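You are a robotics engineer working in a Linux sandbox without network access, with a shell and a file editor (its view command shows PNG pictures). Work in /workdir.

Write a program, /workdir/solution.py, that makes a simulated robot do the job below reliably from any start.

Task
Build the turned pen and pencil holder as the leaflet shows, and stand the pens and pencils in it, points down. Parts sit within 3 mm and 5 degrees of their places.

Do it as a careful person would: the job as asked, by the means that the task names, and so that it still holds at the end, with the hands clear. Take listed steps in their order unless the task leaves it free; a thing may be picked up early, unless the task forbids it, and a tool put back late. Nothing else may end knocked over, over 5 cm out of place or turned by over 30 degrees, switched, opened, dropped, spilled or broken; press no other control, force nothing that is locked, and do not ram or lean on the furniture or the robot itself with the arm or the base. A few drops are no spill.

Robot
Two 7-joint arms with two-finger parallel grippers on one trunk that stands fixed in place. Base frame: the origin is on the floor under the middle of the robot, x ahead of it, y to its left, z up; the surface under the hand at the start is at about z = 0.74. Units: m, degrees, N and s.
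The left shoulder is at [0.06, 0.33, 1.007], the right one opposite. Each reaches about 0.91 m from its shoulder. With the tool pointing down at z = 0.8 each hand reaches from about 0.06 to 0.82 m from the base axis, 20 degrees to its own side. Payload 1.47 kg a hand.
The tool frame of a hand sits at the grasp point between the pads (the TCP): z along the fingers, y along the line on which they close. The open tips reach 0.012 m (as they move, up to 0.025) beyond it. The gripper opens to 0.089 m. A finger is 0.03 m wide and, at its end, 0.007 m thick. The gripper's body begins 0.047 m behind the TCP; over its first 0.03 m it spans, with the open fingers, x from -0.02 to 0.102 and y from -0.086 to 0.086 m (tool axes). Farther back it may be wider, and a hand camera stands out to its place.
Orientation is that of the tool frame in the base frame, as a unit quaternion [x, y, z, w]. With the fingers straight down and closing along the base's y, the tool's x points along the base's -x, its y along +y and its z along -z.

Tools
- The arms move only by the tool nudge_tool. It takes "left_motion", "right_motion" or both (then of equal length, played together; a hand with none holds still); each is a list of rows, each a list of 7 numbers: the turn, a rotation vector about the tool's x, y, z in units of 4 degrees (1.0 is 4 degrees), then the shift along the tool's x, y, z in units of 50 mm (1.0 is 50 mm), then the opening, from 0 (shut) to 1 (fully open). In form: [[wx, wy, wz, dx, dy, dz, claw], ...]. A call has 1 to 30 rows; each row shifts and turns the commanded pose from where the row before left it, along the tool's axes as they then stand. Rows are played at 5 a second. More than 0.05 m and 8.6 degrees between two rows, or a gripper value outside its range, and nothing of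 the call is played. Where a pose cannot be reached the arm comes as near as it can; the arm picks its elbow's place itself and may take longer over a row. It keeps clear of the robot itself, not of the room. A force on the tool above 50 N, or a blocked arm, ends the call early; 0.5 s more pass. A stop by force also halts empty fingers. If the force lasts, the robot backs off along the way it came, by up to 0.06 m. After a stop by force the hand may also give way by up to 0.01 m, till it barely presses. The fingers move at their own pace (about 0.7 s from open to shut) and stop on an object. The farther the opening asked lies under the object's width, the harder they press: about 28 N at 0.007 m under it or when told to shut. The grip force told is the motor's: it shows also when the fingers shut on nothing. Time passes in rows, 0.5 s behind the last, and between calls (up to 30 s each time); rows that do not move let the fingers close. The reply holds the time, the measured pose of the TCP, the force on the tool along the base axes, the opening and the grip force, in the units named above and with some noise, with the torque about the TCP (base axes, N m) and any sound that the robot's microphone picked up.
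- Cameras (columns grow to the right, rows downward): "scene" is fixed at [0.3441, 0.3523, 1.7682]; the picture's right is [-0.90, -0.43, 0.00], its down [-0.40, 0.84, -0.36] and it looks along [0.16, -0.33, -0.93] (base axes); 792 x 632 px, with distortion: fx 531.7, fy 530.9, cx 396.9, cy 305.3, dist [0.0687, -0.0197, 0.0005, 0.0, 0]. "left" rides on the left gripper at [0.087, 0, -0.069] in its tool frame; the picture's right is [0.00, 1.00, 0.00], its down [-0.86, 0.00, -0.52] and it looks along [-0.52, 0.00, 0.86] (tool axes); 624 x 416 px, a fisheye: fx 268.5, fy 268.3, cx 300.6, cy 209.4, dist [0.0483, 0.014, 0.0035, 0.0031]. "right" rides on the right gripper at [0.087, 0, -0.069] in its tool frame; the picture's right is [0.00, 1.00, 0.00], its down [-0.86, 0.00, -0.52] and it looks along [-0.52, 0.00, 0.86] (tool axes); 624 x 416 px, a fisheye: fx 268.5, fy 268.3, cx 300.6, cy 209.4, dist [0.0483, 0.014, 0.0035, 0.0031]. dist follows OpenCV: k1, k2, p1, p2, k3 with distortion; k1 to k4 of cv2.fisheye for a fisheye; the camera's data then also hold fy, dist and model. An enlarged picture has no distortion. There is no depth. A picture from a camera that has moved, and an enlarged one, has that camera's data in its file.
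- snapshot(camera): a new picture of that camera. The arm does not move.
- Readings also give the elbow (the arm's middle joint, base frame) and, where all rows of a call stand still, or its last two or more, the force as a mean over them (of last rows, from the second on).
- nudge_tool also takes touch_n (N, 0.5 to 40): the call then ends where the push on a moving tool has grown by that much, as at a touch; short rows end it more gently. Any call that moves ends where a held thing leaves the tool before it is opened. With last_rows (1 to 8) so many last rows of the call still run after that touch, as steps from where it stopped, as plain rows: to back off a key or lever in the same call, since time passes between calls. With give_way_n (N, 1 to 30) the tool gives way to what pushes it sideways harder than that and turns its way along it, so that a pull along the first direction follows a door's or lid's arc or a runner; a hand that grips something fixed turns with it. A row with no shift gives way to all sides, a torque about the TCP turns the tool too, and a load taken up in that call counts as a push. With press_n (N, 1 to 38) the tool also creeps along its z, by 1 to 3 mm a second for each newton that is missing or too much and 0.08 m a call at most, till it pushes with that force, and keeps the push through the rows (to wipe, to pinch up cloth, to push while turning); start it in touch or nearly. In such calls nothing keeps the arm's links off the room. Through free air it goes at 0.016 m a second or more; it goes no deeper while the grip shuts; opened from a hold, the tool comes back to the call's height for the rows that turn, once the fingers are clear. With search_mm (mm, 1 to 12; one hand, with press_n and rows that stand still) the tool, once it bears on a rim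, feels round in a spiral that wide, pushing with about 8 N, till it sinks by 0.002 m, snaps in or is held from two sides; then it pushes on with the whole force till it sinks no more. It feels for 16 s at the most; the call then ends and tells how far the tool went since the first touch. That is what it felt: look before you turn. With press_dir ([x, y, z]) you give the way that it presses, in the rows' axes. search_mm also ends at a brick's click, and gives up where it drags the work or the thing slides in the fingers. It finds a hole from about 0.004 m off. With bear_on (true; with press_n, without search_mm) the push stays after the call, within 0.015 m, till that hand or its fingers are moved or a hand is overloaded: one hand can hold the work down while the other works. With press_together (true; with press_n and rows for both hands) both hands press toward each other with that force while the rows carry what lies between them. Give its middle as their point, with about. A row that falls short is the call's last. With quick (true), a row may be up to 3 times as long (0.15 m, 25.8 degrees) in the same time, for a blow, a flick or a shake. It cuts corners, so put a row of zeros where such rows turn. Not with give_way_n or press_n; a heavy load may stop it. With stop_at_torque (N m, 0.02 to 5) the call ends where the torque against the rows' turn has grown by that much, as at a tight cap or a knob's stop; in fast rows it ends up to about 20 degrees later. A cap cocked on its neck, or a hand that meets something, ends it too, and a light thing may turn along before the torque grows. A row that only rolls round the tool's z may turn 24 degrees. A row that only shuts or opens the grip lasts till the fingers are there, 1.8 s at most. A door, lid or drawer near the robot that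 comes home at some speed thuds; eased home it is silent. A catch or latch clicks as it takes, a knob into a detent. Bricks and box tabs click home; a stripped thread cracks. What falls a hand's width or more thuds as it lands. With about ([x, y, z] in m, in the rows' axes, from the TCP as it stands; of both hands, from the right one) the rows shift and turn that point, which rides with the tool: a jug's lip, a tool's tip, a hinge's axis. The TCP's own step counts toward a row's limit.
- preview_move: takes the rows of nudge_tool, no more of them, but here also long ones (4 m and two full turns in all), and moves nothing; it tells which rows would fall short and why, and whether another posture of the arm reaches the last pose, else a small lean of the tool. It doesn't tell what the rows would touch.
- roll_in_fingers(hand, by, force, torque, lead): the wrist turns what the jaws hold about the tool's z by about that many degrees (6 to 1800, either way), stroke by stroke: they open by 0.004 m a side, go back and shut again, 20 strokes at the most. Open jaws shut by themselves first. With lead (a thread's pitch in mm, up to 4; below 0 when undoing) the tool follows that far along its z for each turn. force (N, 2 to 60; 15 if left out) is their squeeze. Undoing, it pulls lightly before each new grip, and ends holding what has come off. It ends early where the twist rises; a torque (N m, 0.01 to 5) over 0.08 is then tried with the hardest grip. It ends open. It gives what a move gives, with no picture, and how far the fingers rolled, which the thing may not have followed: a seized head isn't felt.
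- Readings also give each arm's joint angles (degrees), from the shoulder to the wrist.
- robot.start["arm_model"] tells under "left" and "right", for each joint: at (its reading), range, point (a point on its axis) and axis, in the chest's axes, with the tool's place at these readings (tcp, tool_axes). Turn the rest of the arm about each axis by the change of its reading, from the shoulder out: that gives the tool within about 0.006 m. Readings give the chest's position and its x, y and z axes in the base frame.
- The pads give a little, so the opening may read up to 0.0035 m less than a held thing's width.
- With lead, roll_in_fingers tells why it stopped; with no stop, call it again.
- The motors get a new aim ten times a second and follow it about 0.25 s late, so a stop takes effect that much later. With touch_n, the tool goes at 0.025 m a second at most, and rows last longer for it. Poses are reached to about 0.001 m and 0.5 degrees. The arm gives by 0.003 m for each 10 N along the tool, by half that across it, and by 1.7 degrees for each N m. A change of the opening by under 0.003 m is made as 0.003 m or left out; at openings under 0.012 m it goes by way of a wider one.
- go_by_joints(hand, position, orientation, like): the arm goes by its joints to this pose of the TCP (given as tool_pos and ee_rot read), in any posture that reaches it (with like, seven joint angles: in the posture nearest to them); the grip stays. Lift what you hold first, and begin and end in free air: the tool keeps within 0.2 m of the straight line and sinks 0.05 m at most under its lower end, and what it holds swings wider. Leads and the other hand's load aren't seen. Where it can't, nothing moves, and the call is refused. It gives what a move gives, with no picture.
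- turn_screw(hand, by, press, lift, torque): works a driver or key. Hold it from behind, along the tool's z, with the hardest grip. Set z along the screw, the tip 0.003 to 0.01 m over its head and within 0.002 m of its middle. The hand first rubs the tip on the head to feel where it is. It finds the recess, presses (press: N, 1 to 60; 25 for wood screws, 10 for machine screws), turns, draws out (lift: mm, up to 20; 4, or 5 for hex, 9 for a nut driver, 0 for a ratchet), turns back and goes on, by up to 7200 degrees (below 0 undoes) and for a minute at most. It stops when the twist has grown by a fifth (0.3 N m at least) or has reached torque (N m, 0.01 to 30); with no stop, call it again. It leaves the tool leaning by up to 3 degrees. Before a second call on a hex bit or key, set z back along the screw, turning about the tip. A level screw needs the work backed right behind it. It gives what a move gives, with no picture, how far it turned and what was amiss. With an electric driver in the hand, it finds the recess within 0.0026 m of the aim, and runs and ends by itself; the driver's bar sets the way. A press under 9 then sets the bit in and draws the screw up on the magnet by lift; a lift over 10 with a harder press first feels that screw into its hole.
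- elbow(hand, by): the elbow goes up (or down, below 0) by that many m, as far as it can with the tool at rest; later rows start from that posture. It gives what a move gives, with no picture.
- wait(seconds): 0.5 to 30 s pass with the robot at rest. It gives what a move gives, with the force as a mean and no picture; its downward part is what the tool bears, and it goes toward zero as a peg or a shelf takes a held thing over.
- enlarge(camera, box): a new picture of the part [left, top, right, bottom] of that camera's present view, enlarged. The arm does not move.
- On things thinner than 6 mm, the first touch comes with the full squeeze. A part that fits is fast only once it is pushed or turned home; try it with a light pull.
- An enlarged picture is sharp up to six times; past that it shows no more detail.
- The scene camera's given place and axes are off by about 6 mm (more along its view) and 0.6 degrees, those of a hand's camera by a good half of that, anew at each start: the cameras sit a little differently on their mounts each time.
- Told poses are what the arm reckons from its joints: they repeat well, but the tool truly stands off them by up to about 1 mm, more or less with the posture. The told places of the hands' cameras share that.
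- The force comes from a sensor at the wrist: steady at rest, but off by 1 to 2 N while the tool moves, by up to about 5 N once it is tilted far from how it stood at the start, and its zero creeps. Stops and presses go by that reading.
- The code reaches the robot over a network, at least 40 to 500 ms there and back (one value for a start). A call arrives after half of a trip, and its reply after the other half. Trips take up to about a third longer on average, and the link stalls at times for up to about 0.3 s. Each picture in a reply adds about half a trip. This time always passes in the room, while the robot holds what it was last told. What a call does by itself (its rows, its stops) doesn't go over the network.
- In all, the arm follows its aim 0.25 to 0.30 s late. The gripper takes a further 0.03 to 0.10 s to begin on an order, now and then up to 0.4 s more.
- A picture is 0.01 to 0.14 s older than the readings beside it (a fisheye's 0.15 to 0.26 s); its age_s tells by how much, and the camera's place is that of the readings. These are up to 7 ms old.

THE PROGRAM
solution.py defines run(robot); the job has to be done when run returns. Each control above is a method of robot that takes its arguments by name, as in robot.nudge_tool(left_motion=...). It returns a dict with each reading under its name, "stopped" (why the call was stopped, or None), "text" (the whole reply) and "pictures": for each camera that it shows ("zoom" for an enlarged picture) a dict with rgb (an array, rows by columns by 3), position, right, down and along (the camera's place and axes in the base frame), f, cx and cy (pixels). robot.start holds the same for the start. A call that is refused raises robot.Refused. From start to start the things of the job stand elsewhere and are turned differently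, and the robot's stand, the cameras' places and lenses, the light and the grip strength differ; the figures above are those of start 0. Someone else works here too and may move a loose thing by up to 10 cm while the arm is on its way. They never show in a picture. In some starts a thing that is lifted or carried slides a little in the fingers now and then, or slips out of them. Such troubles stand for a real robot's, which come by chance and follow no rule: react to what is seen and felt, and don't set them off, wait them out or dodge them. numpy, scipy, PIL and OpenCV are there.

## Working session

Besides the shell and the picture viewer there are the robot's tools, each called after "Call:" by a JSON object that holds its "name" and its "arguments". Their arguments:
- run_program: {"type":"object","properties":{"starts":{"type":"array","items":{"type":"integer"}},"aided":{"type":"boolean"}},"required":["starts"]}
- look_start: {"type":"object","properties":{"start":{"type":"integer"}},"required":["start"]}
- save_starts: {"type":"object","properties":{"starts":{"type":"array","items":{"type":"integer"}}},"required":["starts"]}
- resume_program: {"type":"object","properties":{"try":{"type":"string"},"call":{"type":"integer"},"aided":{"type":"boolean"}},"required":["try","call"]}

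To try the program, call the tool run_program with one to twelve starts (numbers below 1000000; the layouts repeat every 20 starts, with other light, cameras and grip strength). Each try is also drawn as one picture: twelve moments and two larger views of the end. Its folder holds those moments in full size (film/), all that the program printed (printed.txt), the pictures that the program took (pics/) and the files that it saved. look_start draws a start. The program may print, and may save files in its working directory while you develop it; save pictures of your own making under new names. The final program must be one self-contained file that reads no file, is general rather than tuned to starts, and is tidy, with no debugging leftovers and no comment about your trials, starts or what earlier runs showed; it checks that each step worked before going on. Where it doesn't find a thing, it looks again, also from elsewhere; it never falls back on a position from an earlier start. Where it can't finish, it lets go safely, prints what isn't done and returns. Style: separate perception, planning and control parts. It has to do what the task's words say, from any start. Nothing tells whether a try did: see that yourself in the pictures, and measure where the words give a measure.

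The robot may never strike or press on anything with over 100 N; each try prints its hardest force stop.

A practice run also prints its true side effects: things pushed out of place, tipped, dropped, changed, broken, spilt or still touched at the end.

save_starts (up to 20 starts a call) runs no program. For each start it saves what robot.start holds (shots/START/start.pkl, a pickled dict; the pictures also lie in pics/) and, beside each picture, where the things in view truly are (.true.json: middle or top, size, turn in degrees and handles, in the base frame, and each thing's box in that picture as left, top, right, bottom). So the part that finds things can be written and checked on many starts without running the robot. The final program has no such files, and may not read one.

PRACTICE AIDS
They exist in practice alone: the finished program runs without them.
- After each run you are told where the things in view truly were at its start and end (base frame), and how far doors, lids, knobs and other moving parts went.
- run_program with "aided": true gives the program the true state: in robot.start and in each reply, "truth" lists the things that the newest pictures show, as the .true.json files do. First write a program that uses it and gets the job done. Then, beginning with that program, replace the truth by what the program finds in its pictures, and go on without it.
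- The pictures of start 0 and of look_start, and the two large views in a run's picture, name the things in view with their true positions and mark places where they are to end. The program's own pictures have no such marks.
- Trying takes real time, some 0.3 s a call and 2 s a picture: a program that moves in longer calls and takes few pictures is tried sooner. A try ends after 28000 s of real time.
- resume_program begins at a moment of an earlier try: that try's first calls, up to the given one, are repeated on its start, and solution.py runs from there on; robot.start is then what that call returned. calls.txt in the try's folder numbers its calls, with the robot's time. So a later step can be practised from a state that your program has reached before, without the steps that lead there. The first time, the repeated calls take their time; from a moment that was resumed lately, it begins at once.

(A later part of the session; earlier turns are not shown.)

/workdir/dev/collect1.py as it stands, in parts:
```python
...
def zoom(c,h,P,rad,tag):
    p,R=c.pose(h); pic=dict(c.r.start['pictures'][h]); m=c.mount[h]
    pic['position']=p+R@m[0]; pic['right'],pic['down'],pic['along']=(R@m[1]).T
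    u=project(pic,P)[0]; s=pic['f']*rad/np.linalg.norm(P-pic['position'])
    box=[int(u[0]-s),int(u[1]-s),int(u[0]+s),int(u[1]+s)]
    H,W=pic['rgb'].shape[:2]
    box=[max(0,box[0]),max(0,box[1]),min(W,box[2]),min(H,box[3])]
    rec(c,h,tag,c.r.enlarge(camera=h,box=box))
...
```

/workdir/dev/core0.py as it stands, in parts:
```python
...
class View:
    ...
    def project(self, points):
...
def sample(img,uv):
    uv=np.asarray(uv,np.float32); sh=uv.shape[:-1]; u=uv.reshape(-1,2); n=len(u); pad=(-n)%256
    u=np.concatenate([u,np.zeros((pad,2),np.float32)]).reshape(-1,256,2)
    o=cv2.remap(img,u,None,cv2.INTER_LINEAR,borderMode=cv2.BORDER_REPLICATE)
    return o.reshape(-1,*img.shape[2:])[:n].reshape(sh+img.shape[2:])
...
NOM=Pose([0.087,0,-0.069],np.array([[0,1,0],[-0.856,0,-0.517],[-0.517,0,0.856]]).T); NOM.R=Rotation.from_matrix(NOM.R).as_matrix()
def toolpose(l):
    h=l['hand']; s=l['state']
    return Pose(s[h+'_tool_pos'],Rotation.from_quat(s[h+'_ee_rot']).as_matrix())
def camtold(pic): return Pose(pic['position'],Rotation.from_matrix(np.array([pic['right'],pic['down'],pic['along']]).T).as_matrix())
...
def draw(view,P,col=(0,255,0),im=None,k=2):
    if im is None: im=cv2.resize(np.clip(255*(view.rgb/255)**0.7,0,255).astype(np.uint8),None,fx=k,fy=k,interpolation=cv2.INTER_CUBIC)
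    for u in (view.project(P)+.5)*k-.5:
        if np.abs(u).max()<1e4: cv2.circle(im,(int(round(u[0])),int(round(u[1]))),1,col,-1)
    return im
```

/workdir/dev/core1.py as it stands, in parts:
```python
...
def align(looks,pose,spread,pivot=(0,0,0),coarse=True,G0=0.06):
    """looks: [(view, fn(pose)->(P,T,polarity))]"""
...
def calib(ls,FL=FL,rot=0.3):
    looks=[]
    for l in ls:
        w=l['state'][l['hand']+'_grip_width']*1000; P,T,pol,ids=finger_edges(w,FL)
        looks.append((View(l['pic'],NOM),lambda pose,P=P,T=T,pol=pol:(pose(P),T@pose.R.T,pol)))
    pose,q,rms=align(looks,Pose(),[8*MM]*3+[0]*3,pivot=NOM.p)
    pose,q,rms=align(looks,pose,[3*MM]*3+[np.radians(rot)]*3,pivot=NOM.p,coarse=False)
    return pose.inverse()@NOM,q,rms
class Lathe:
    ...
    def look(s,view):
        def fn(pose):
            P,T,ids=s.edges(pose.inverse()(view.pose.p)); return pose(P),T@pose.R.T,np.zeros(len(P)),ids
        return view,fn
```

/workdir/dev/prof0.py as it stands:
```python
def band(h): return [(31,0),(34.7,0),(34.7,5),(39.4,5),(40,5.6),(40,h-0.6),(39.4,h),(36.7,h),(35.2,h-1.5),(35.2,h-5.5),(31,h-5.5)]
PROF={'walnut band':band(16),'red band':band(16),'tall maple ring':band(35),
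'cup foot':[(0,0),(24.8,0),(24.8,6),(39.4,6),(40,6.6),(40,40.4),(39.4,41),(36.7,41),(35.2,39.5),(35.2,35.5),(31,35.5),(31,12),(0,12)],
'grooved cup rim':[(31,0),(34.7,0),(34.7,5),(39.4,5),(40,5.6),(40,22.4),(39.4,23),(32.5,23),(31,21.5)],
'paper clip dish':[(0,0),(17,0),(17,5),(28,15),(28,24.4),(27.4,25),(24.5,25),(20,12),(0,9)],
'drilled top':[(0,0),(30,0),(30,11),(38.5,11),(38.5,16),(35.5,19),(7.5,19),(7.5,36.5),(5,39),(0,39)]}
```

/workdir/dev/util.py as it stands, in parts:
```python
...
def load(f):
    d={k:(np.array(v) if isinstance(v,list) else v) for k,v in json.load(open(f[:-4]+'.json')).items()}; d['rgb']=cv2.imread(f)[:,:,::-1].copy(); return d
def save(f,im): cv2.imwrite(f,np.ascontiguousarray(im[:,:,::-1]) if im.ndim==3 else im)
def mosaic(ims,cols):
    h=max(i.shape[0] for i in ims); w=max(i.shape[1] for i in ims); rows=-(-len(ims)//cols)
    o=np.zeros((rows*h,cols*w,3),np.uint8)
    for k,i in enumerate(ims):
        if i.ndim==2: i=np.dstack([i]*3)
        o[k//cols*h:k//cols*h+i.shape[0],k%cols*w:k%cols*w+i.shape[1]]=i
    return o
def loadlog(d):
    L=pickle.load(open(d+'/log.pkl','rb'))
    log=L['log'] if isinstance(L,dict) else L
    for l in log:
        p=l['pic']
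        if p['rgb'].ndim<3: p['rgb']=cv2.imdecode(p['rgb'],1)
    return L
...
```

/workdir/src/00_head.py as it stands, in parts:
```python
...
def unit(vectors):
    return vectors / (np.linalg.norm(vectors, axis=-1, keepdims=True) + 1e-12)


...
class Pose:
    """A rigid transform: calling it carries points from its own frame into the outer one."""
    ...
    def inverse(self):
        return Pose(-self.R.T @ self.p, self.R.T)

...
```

View /workdir/dev/a.png

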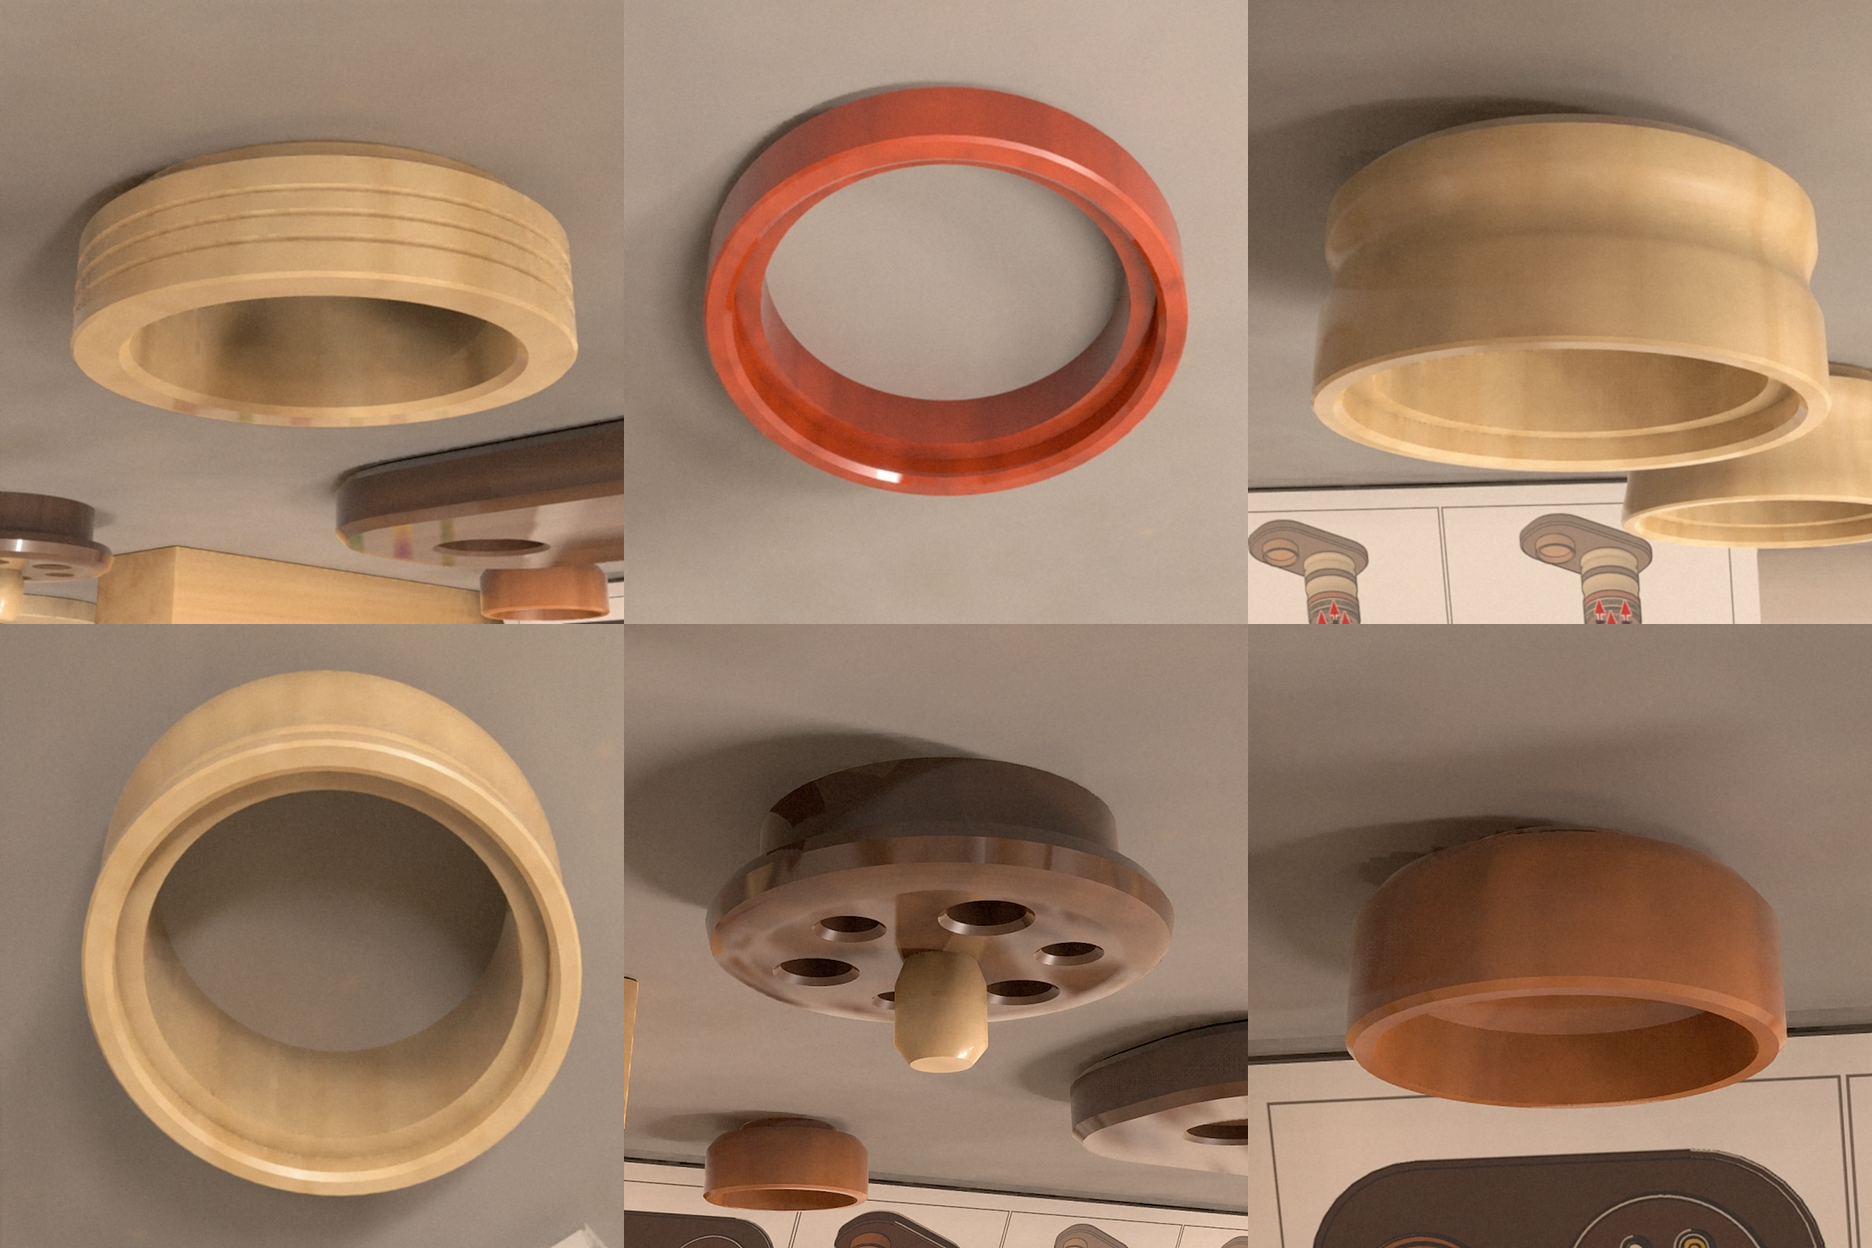

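```bash
cd /workdir && cat > dev/t10.py <<'EOF'
from core1 import *
from prof0 import PROF
M={k:Pose(*v) for k,v in pickle.load(open('dev/mounts0.pkl','rb')).items()}
# views per part
V={}
for r in RUNS:
    L=loadlog(r); T={t['name']:t for t in L['start']['truth']}
    for l in L['log']:
        if l['tag'] in PROF:
            t=[t for t in l['truth'] if t['name']==l['tag']][0]
            V.setdefault(l['tag'],[]).append((r[-2:],l['hand'],l['pic'],toolpose(l)@M[r,l['hand']],np.array(t['centre'])))
g=pickle.load(open('runs/006_start0/log.pkl','rb'))
print([(l['tag'],l['hand'][0]) for l in g])
for n,vs in V.items():
    lat=Lathe(PROF[n])
    for r,h,pic,cam,c in vs:
        v=View(pic,cam); p0=Pose([c[0],c[1],0.74])
        p,q,rms=align([lat.look(v)],p0,[5*MM,5*MM,3*MM,0,0,0])
        print(n,r,h,np.round((p.p-p0.p)/MM,1),round(q,2),round(rms,2))
EOF
python3 dev/t10.py
```

```text
[('cup foot pre', 'l'), ('cup foot held', 'l'), ('cup foot hover', 'l'), ('cup foot side', 'r'), ('cup foot done', 'l'), ('walnut band pre', 'l'), ('walnut band held', 'l'), ('walnut band hover', 'l'), ('walnut band side', 'r'), ('walnut band done', 'l'), ('tall maple ring pre', 'l'), ('tall maple ring held', 'l'), ('tall maple ring hover', 'l'), ('tall maple ring side', 'r'), ('tall maple ring done', 'l'), ('red band pre', 'l'), ('red band held', 'l'), ('red band hover', 'l'), ('red band side', 'r'), ('red band done', 'l'), ('grooved cup rim pre', 'l'), ('grooved cup rim held', 'l'), ('grooved cup rim hover', 'l'), ('grooved cup rim side', 'r'), ('grooved cup rim done', 'l'), ('drilled top pre', 'r'), ('drilled top held', 'r'), ('drilled top hover', 'r'), ('drilled top side', 'l'), ('drilled top done', 'r'), ('paper clip dish pre', 'r'), ('paper clip dish held', 'r'), ('paper clip dish hover',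 'r'), ('paper clip dish side', 'l'), ('paper clip dish done', 'r'), ('turned pen pre', 'r'), ('turned pen held', 'r'), ('turned pen hover', 'r'), ('turned pen side', 'l'), ('turned pen done', 'r'), ('green pencil pre', 'r'), ('green pencil held', 'r'), ('green pencil hover', 'r'), ('green pencil side', 'l'), ('green pencil done', 'r')]
red band 21 left [ 0.  -1.  -1.9] 0.55 0.75
red band 21 left [ 0.1 -0.7 -1.7] 0.56 0.76
red band 21 left [ 0.3 -1.4 -1.3] 0.55 0.78
red band 21 left [ 0.6 -1.6 -1.5] 0.53 0.81
red band 24 left [ 1.   0.1 -1. ] 0.59 0.73
red band 24 left [ 0.7 -0.2 -0.7] 0.58 0.78
red band 24 left [ 0.7  0.6 -0.8] 0.58 0.8
red band 24 left [ 1.  -0.  -0.4] 0.57 0.8
drilled top 21 right [ 1.7  0.8 -0.7] 0.53 0.67
drilled top 21 right [ 1.2  1.3 -0.4] 0.53 0.6
drilled top 21 right [ 1.9  0.3 -0.6] 0.54 0.62
drilled top 21 right [ 2.3  1.3 -1.1] 0.53 0.65
drilled top 22 right [ 1.6  0.7 -0.9] 0.53 0.71
drilled top 22 right [ 0.6  1.9 -1.1] 0.54 0.59
drilled top 22 right [ 1.1 -0.5 -1.1] 0.51 0.69
drilled top 22 right [ 1.9  1.3 -0.3] 0.38 0.86
drilled top 22 right [ 2.6  0.7 -2.2] 0.52 0.67
drilled top 25 right [ 0.3 -0.8 -1.3] 0.5 0.75
drilled top 25 right [-0.3 -0.3 -1.5] 0.54 0.64
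drilled top 25 right [ 0.2 -1.5 -1.3] 0.51 0.69
drilled top 25 right [ 1.  -0.1 -2.1] 0.39 0.83
drilled top 25 right [ 0.9 -0.8 -1.5] 0.52 0.66
drilled top 26 right [-0.4 -0.6 -1.6] 0.46 0.83
drilled top 26 right [-0.3 -0.9 -2.1] 0.51 0.6
drilled top 26 right [-0.5 -0.1 -2.2] 0.47 0.71
drilled top 26 right [ 0.7 -0.8 -2.6] 0.38 0.81
drilled top 26 right [-0.5 -0.3 -2.9] 0.5 0.6
walnut band 22 left [ 0.9  0.  -2.5] 0.56 0.74
walnut band 22 left [ 0.4  0.4 -2.1] 0.56 0.75
walnut band 22 left [ 0.7 -0.5 -2. ] 0.56 0.76
walnut band 22 left [ 1.8  0.2 -0.8] 0.54 0.71
walnut band 22 left [ 1.7  0.4 -2.7] 0.55 0.75
walnut band 25 left [ 0.7 -0.6 -1.6] 0.58 0.69
walnut band 25 left [ 0.6 -0.6 -1. ] 0.57 0.75
walnut band 25 left [ 0.7 -0.7 -1.1] 0.57 0.75
walnut band 25 left [ 1.6 -0.9 -0.2] 0.54 0.68
walnut band 25 left [ 0.8 -1.2 -1.7] 0.57 0.68
walnut band 28 left [ 0.7 -1.1 -1.9] 0.57 0.73
walnut band 28 left [ 0.7 -0.5 -1.9] 0.55 0.8
walnut band 28 left [ 0.3 -1.5 -1.6] 0.56 0.81
walnut band 28 left [ 1.4 -1.6 -0.4] 0.54 0.72
walnut band 28 left [ 1.2 -1.2 -2. ] 0.55 0.77
walnut band 33 left [ 0.7 -0.2 -1.4] 0.54 0.77
walnut band 33 left [ 0.4 -0.  -1.1] 0.55 0.76
walnut band 33 left [ 0.5 -0.1 -1.4] 0.54 0.77
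walnut band 33 left [ 1.3 -0.3 -1.2] 0.54 0.68
walnut band 33 left [ 0.9  0.3 -1.3] 0.52 0.81
walnut band 38 left [-0.1  0.3 -1.5] 0.57 0.73
walnut band 38 left [ 0.1  0.6 -1.3] 0.56 0.76
walnut band 38 left [-0.5 -0.2 -1.7] 0.56 0.74
walnut band 38 left [ 0.9  0.2 -0.8] 0.55 0.67
walnut band 38 left [-0.1 -0.2 -1.6] 0.55 0.77
grooved cup rim 26 left [ 1.7  0.  -1.6] 0.59 0.64
grooved cup rim 26 left [ 1.3  0.5 -1.2] 0.58 0.62
grooved cup rim 26 left [ 1.4 -0.5 -1.3] 0.59 0.63
grooved cup rim 26 left [ 3.2 -0.4  0.8] 0.56 0.69
grooved cup rim 26 left [ 3.2  0.5 -1.1] 0.58 0.63
grooved cup rim 39 left [ 0.5 -0.1  0.9] 0.57 0.62
grooved cup rim 39 left [0.3 0.4 0.8] 0.57 0.62
grooved cup rim 39 left [0.3 0.3 0.5] 0.55 0.68
grooved cup rim 39 left [ 0.4 -0.1  0.3] 0.58 0.57
grooved cup rim 39 left [1.  0.8 0.6] 0.55 0.63
tall maple ring 30 left [ 0.9 -0.2 -1.1] 0.57 0.78
tall maple ring 30 left [ 0.5  0.  -1.1] 0.57 0.74
tall maple ring 30 left [ 0.5 -0.3 -1. ] 0.57 0.78
tall maple ring 30 left [1.8 0.4 0.1] 0.53 0.77
tall maple ring 30 left [ 1.1 -0.  -1.7] 0.58 0.75
paper clip dish 30 right [ 0.3  0.1 -1.6] 0.46 0.83
paper clip dish 30 right [-0.   0.1 -1.6] 0.45 0.81
paper clip dish 30 right [ 0.7 -0.1 -1.7] 0.46 0.93
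paper clip dish 30 right [ 0.9  1.2 -0.5] 0.43 0.82
paper clip dish 30 right [ 0.6  1.2 -2.1] 0.44 0.89
paper clip dish 39 right [ 1.   0.1 -2.6] 0.45 0.88
paper clip dish 39 right [ 0.4  0.5 -2.8] 0.45 0.87
paper clip dish 39 right [ 0.7 -0.8 -2.8] 0.46 0.96
paper clip dish 39 right [ 1.6 -0.3 -3.5] 0.44 0.98
```

```bash
cd /workdir && cat > dev/t11.py <<'EOF'
from core1 import *
from prof0 import PROF
M={k:Pose(*v) for k,v in pickle.load(open('dev/mounts0.pkl','rb')).items()}
V={}
for r in RUNS:
    L=loadlog(r)
    for l in L['log']:
        if l['tag'] in PROF or l['tag']=='desk base':
            t=[t for t in l['truth'] if t['name']==l['tag']][0]
            V.setdefault(l['tag'],[]).append(dict(run=r,hand=l['hand'],pic=l['pic'],tool=toolpose(l),cam=toolpose(l)@M[r,l['hand']],c=np.array(t['centre']),yaw=t['yaw']))
s=pickle.load(open('shots/0/start.pkl','rb'))
T0={t['name']:t for f in glob.glob('shots/0/pics/*true.json') for t in json.load(open(f))['things']}
for h in HANDS:
    M['0',h],q,rms=calib([dict(hand=h,state=s,pic=s['pictures'][h])]); print(h,(M['0',h].p-NOM.p)/MM,q,rms)
fs=sorted(glob.glob('runs/004_start0/pics/*zoom.png'))
names=['grooved cup rim','red band','cup foot','walnut band','tall maple ring','drilled top','desk base','paper clip dish']
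for i,f in enumerate(fs):
    n=names[i//2]; pic=load(f); best=None
    if n=='desk base': continue
    for h in HANDS:
        tool=camtold(pic)@NOM.inverse(); cam=tool@M['0',h]; c=np.array(T0[n]['centre']); p0=Pose([c[0],c[1],0.74])
        p,q,rms=align([Lathe(PROF[n]).look(View(pic,cam))],p0,[7*MM,7*MM,4*MM,0,0,0])
        e=np.linalg.norm(p.p-p0.p)
        if best is None or e<best[0]: best=(e,h,p,q,cam,tool)
    e,h,p,q,cam,tool=best; print(n,h,(p.p-p0.p)/MM,q)
    V.setdefault(n,[]).append(dict(run='0',hand=h,pic=pic,tool=tool,cam=cam,c=c,yaw=T0[n]['yaw']))
pickle.dump(({n:[{k:((x.p,x.R) if isinstance(x,Pose) else x) for k,x in v.items()} for v in vs] for n,vs in V.items()},{k:(m.p,m.R) for k,m in M.items()}),open('dev/views.pkl','wb'))
ims=[]
for n in PROF:
    lat=Lathe(PROF[n])
    for d in V[n][-2:]:
        v=View(d['pic'],d['cam']); p,q,rms=align([lat.look(v)],Pose([*d['c'][:2],0.74]),[7*MM,7*MM,4*MM,0,0,0])
        ims.append(draw(v,lat.look(v)[1](p)[0],k=1.5,col=(0,0,255))[70:-70,70:-70])
pickle.dump(ims,open('dev/ims.pkl','wb'))
save('dev/a.png',mosaic([ims[i] for i in (6,7,10,11)],2))
EOF
python3 dev/t11.py
```

```text
left [-4.3669 -0.3951  4.7647] 0.6607455732191494 0.34702257712186
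right [ 0.087  -0.2873  3.1251] 0.7067560298492772 0.330172609978713
grooved cup rim left [ 0.572   0.5755 -1.7141] 0.582229956246113
grooved cup rim left [ 2.0606 -0.8604 -2.0774] 0.5015966188104529
red band left [-0.028  -0.0359 -1.2849] 0.5208243626276302
red band left [ 1.1647  0.1265 -3.1386] 0.5731312547630446
cup foot left [-0.3488  0.1358 -1.3052] 0.4483078349953168
cup foot left [ 2.1351  0.1256 -2.4849] 0.4054017818155524
walnut band left [-0.0529 -0.2768 -1.4305] 0.5296658006313368
walnut band left [ 2.2449  0.0634 -2.3467] 0.5017433460763534
tall maple ring left [ 1.2954  0.2671 -2.3904] 0.5445383877304522
tall maple ring left [ 1.0761  0.0328 -2.3941] 0.5437254686217292
drilled top right [0.8436 0.3899 0.1759] 0.5048914238688713
drilled top right [1.2473 0.9564 0.24  ] 0.3546225283997026
paper clip dish right [ 1.5483 -0.1903 -1.0504] 0.45314490175461475
paper clip dish right [ 3.6287 -0.4159 -0.3524] 0.44201458921213577
```

View /workdir/dev/a.png

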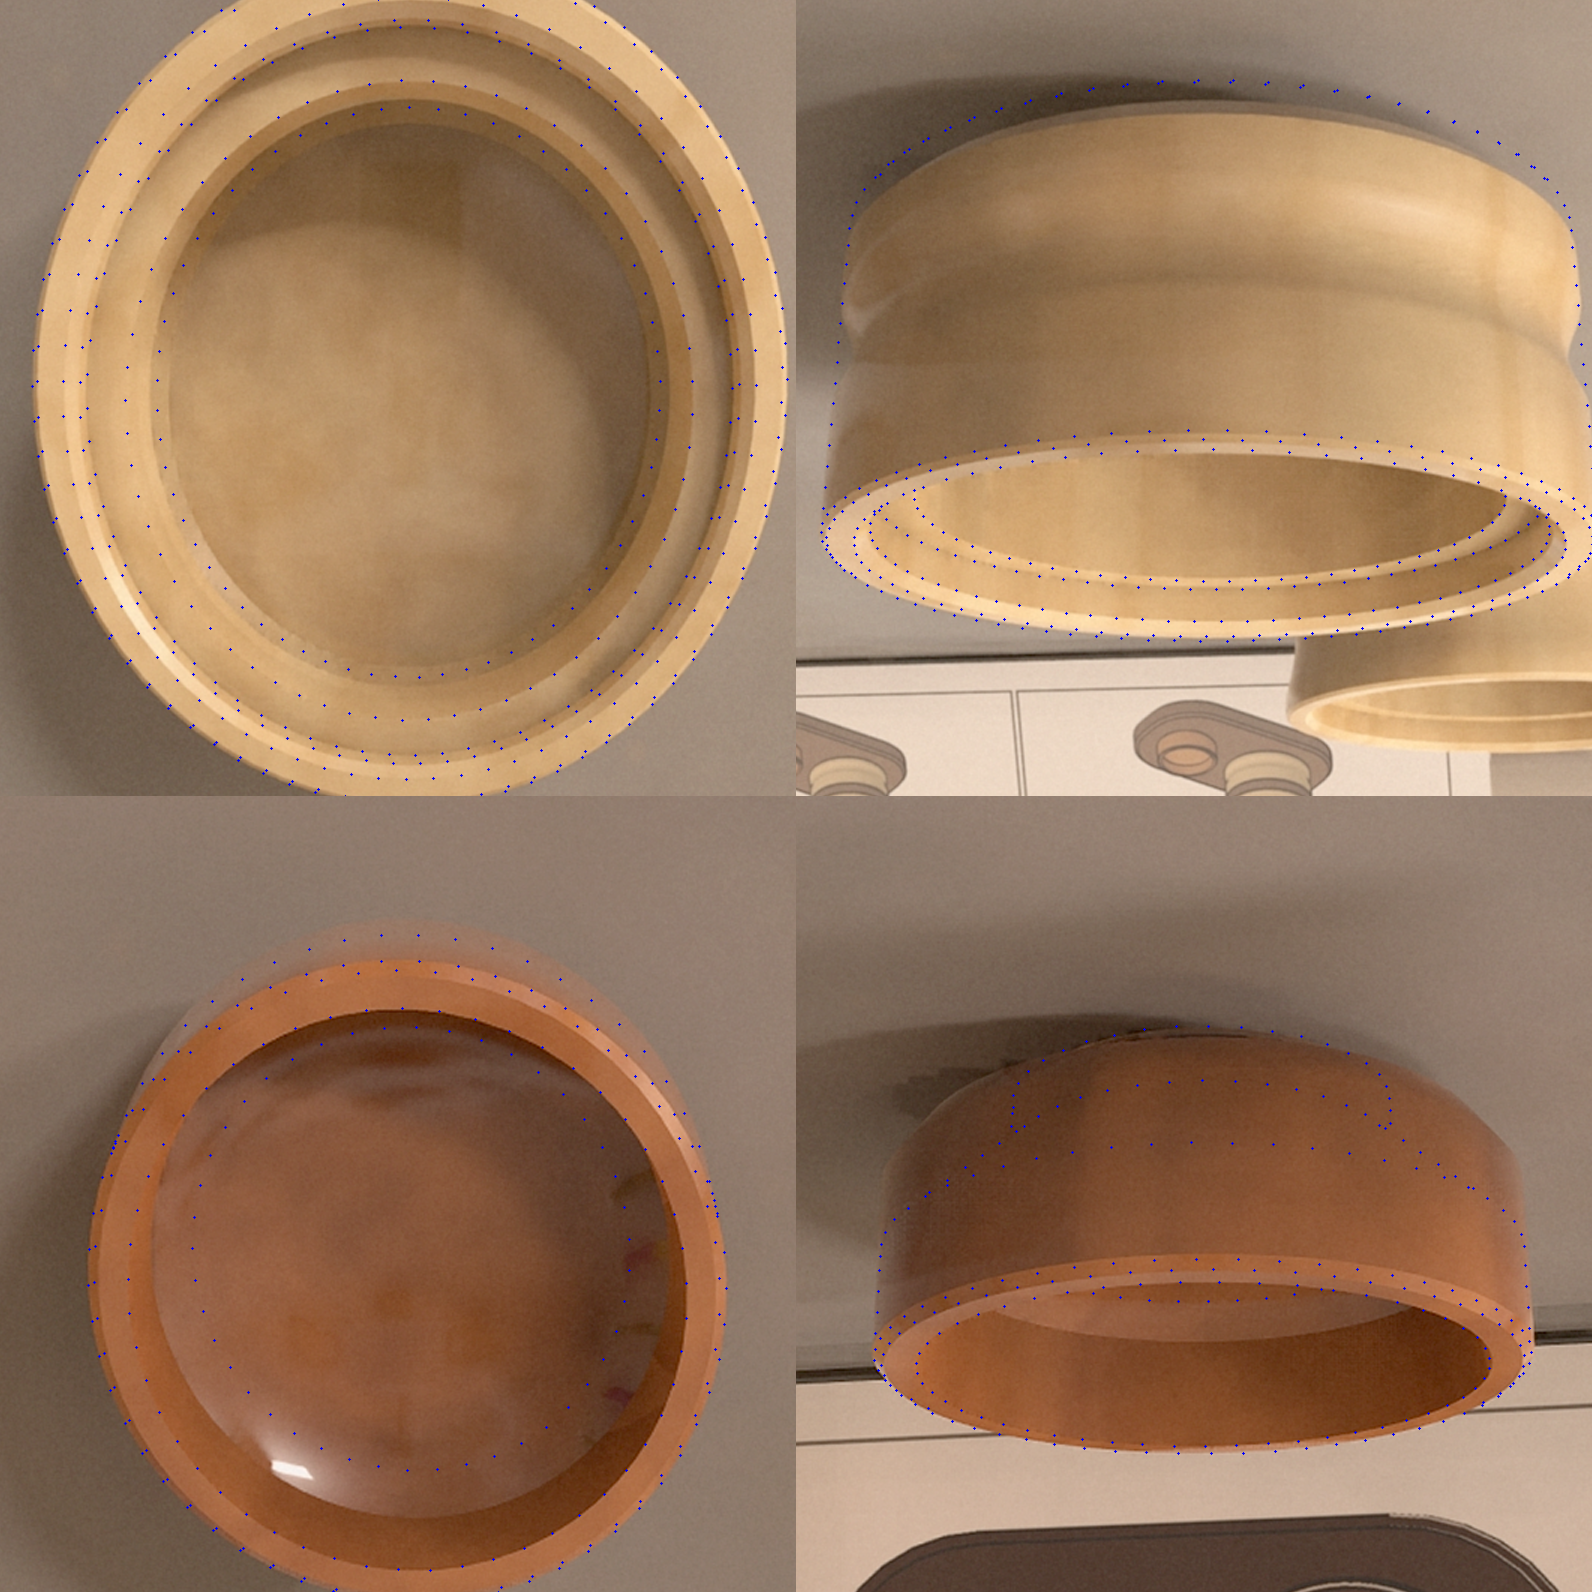

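```bash
cd /workdir && cat > dev/t12.py <<'EOF'
from core1 import *
from prof0 import PROF
V,M=pickle.load(open('dev/views.pkl','rb'))
ims=[]
for n in ['walnut band','tall maple ring','cup foot','grooved cup rim','paper clip dish','drilled top']:
    lat=Lathe(PROF[n]); rs=np.arange(0 if n=='drilled top' else 12,42,0.125); zs=np.arange(-2,44,0.125); acc=np.zeros((len(zs),len(rs)));
    vs=V[n]+(V['red band'] if n=='walnut band' else [])
    vs=vs[-7:]
    for d in vs:
        v=View(d['pic'],Pose(*d['cam'])); p,q,rms=align([lat.look(v)],Pose([*d['c'][:2],0.74]),[7*MM,7*MM,4*MM,0.005,0.005,0])
        gx=cv2.Sobel(v.smooth,cv2.CV_32F,1,0)/8; gy=cv2.Sobel(v.smooth,cv2.CV_32F,0,1)/8; lev=cv2.GaussianBlur(np.linalg.norm(v.rgb,axis=2),(0,0),3)+30
        gx/=lev[...,None]; gy/=lev[...,None]
        RR,ZZ=np.meshgrid(rs,zs)
        for a in np.linspace(0,2*np.pi,48,endpoint=False):
            P=p(np.stack([RR*np.cos(a),RR*np.sin(a),ZZ],-1)*MM); u=v.project(P); t=unit(v.project(P+1e-4*np.array([-np.sin(a),np.cos(a),0]))-u)
            g=np.linalg.norm(sample(gx,u)*t[...,1:]-sample(gy,u)*t[...,:1],axis=-1); acc+=g/(g+0.02)
    acc/=48*len(vs); im=cv2.applyColorMap(np.clip((acc-0.12)/0.5*255,0,255).astype(np.uint8),cv2.COLORMAP_INFERNO)[:,:,::-1]
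    im=cv2.resize(im,None,fx=2.25,fy=2.25)[::-1].copy(); k=18
    for r in range(int(rs[0]),42):
        if r%5==0: cv2.line(im,(int((r-rs[0])*k),0),(int((r-rs[0])*k),2000),(70,70,70)); cv2.putText(im,str(r),(int((r-rs[0])*k),12),0,.45,(255,255,255))
    for z in range(0,44,5): y=im.shape[0]-int((z+2)*k); cv2.line(im,(0,y),(2000,y),(70,70,70)); cv2.putText(im,str(z),(0,y),0,.45,(255,255,255))
    for r,z in PROF[n]: cv2.circle(im,(int((r-rs[0])*k),im.shape[0]-int((z+2)*k)),2,(0,255,0),-1)
    ims.append(im)
save('dev/a.png',np.vstack([np.hstack(ims[:3]+[np.zeros((ims[0].shape[0],216,3),np.uint8)]),np.hstack(ims[3:])]))
EOF
python3 dev/t12.py
```

```text
(no output)
```

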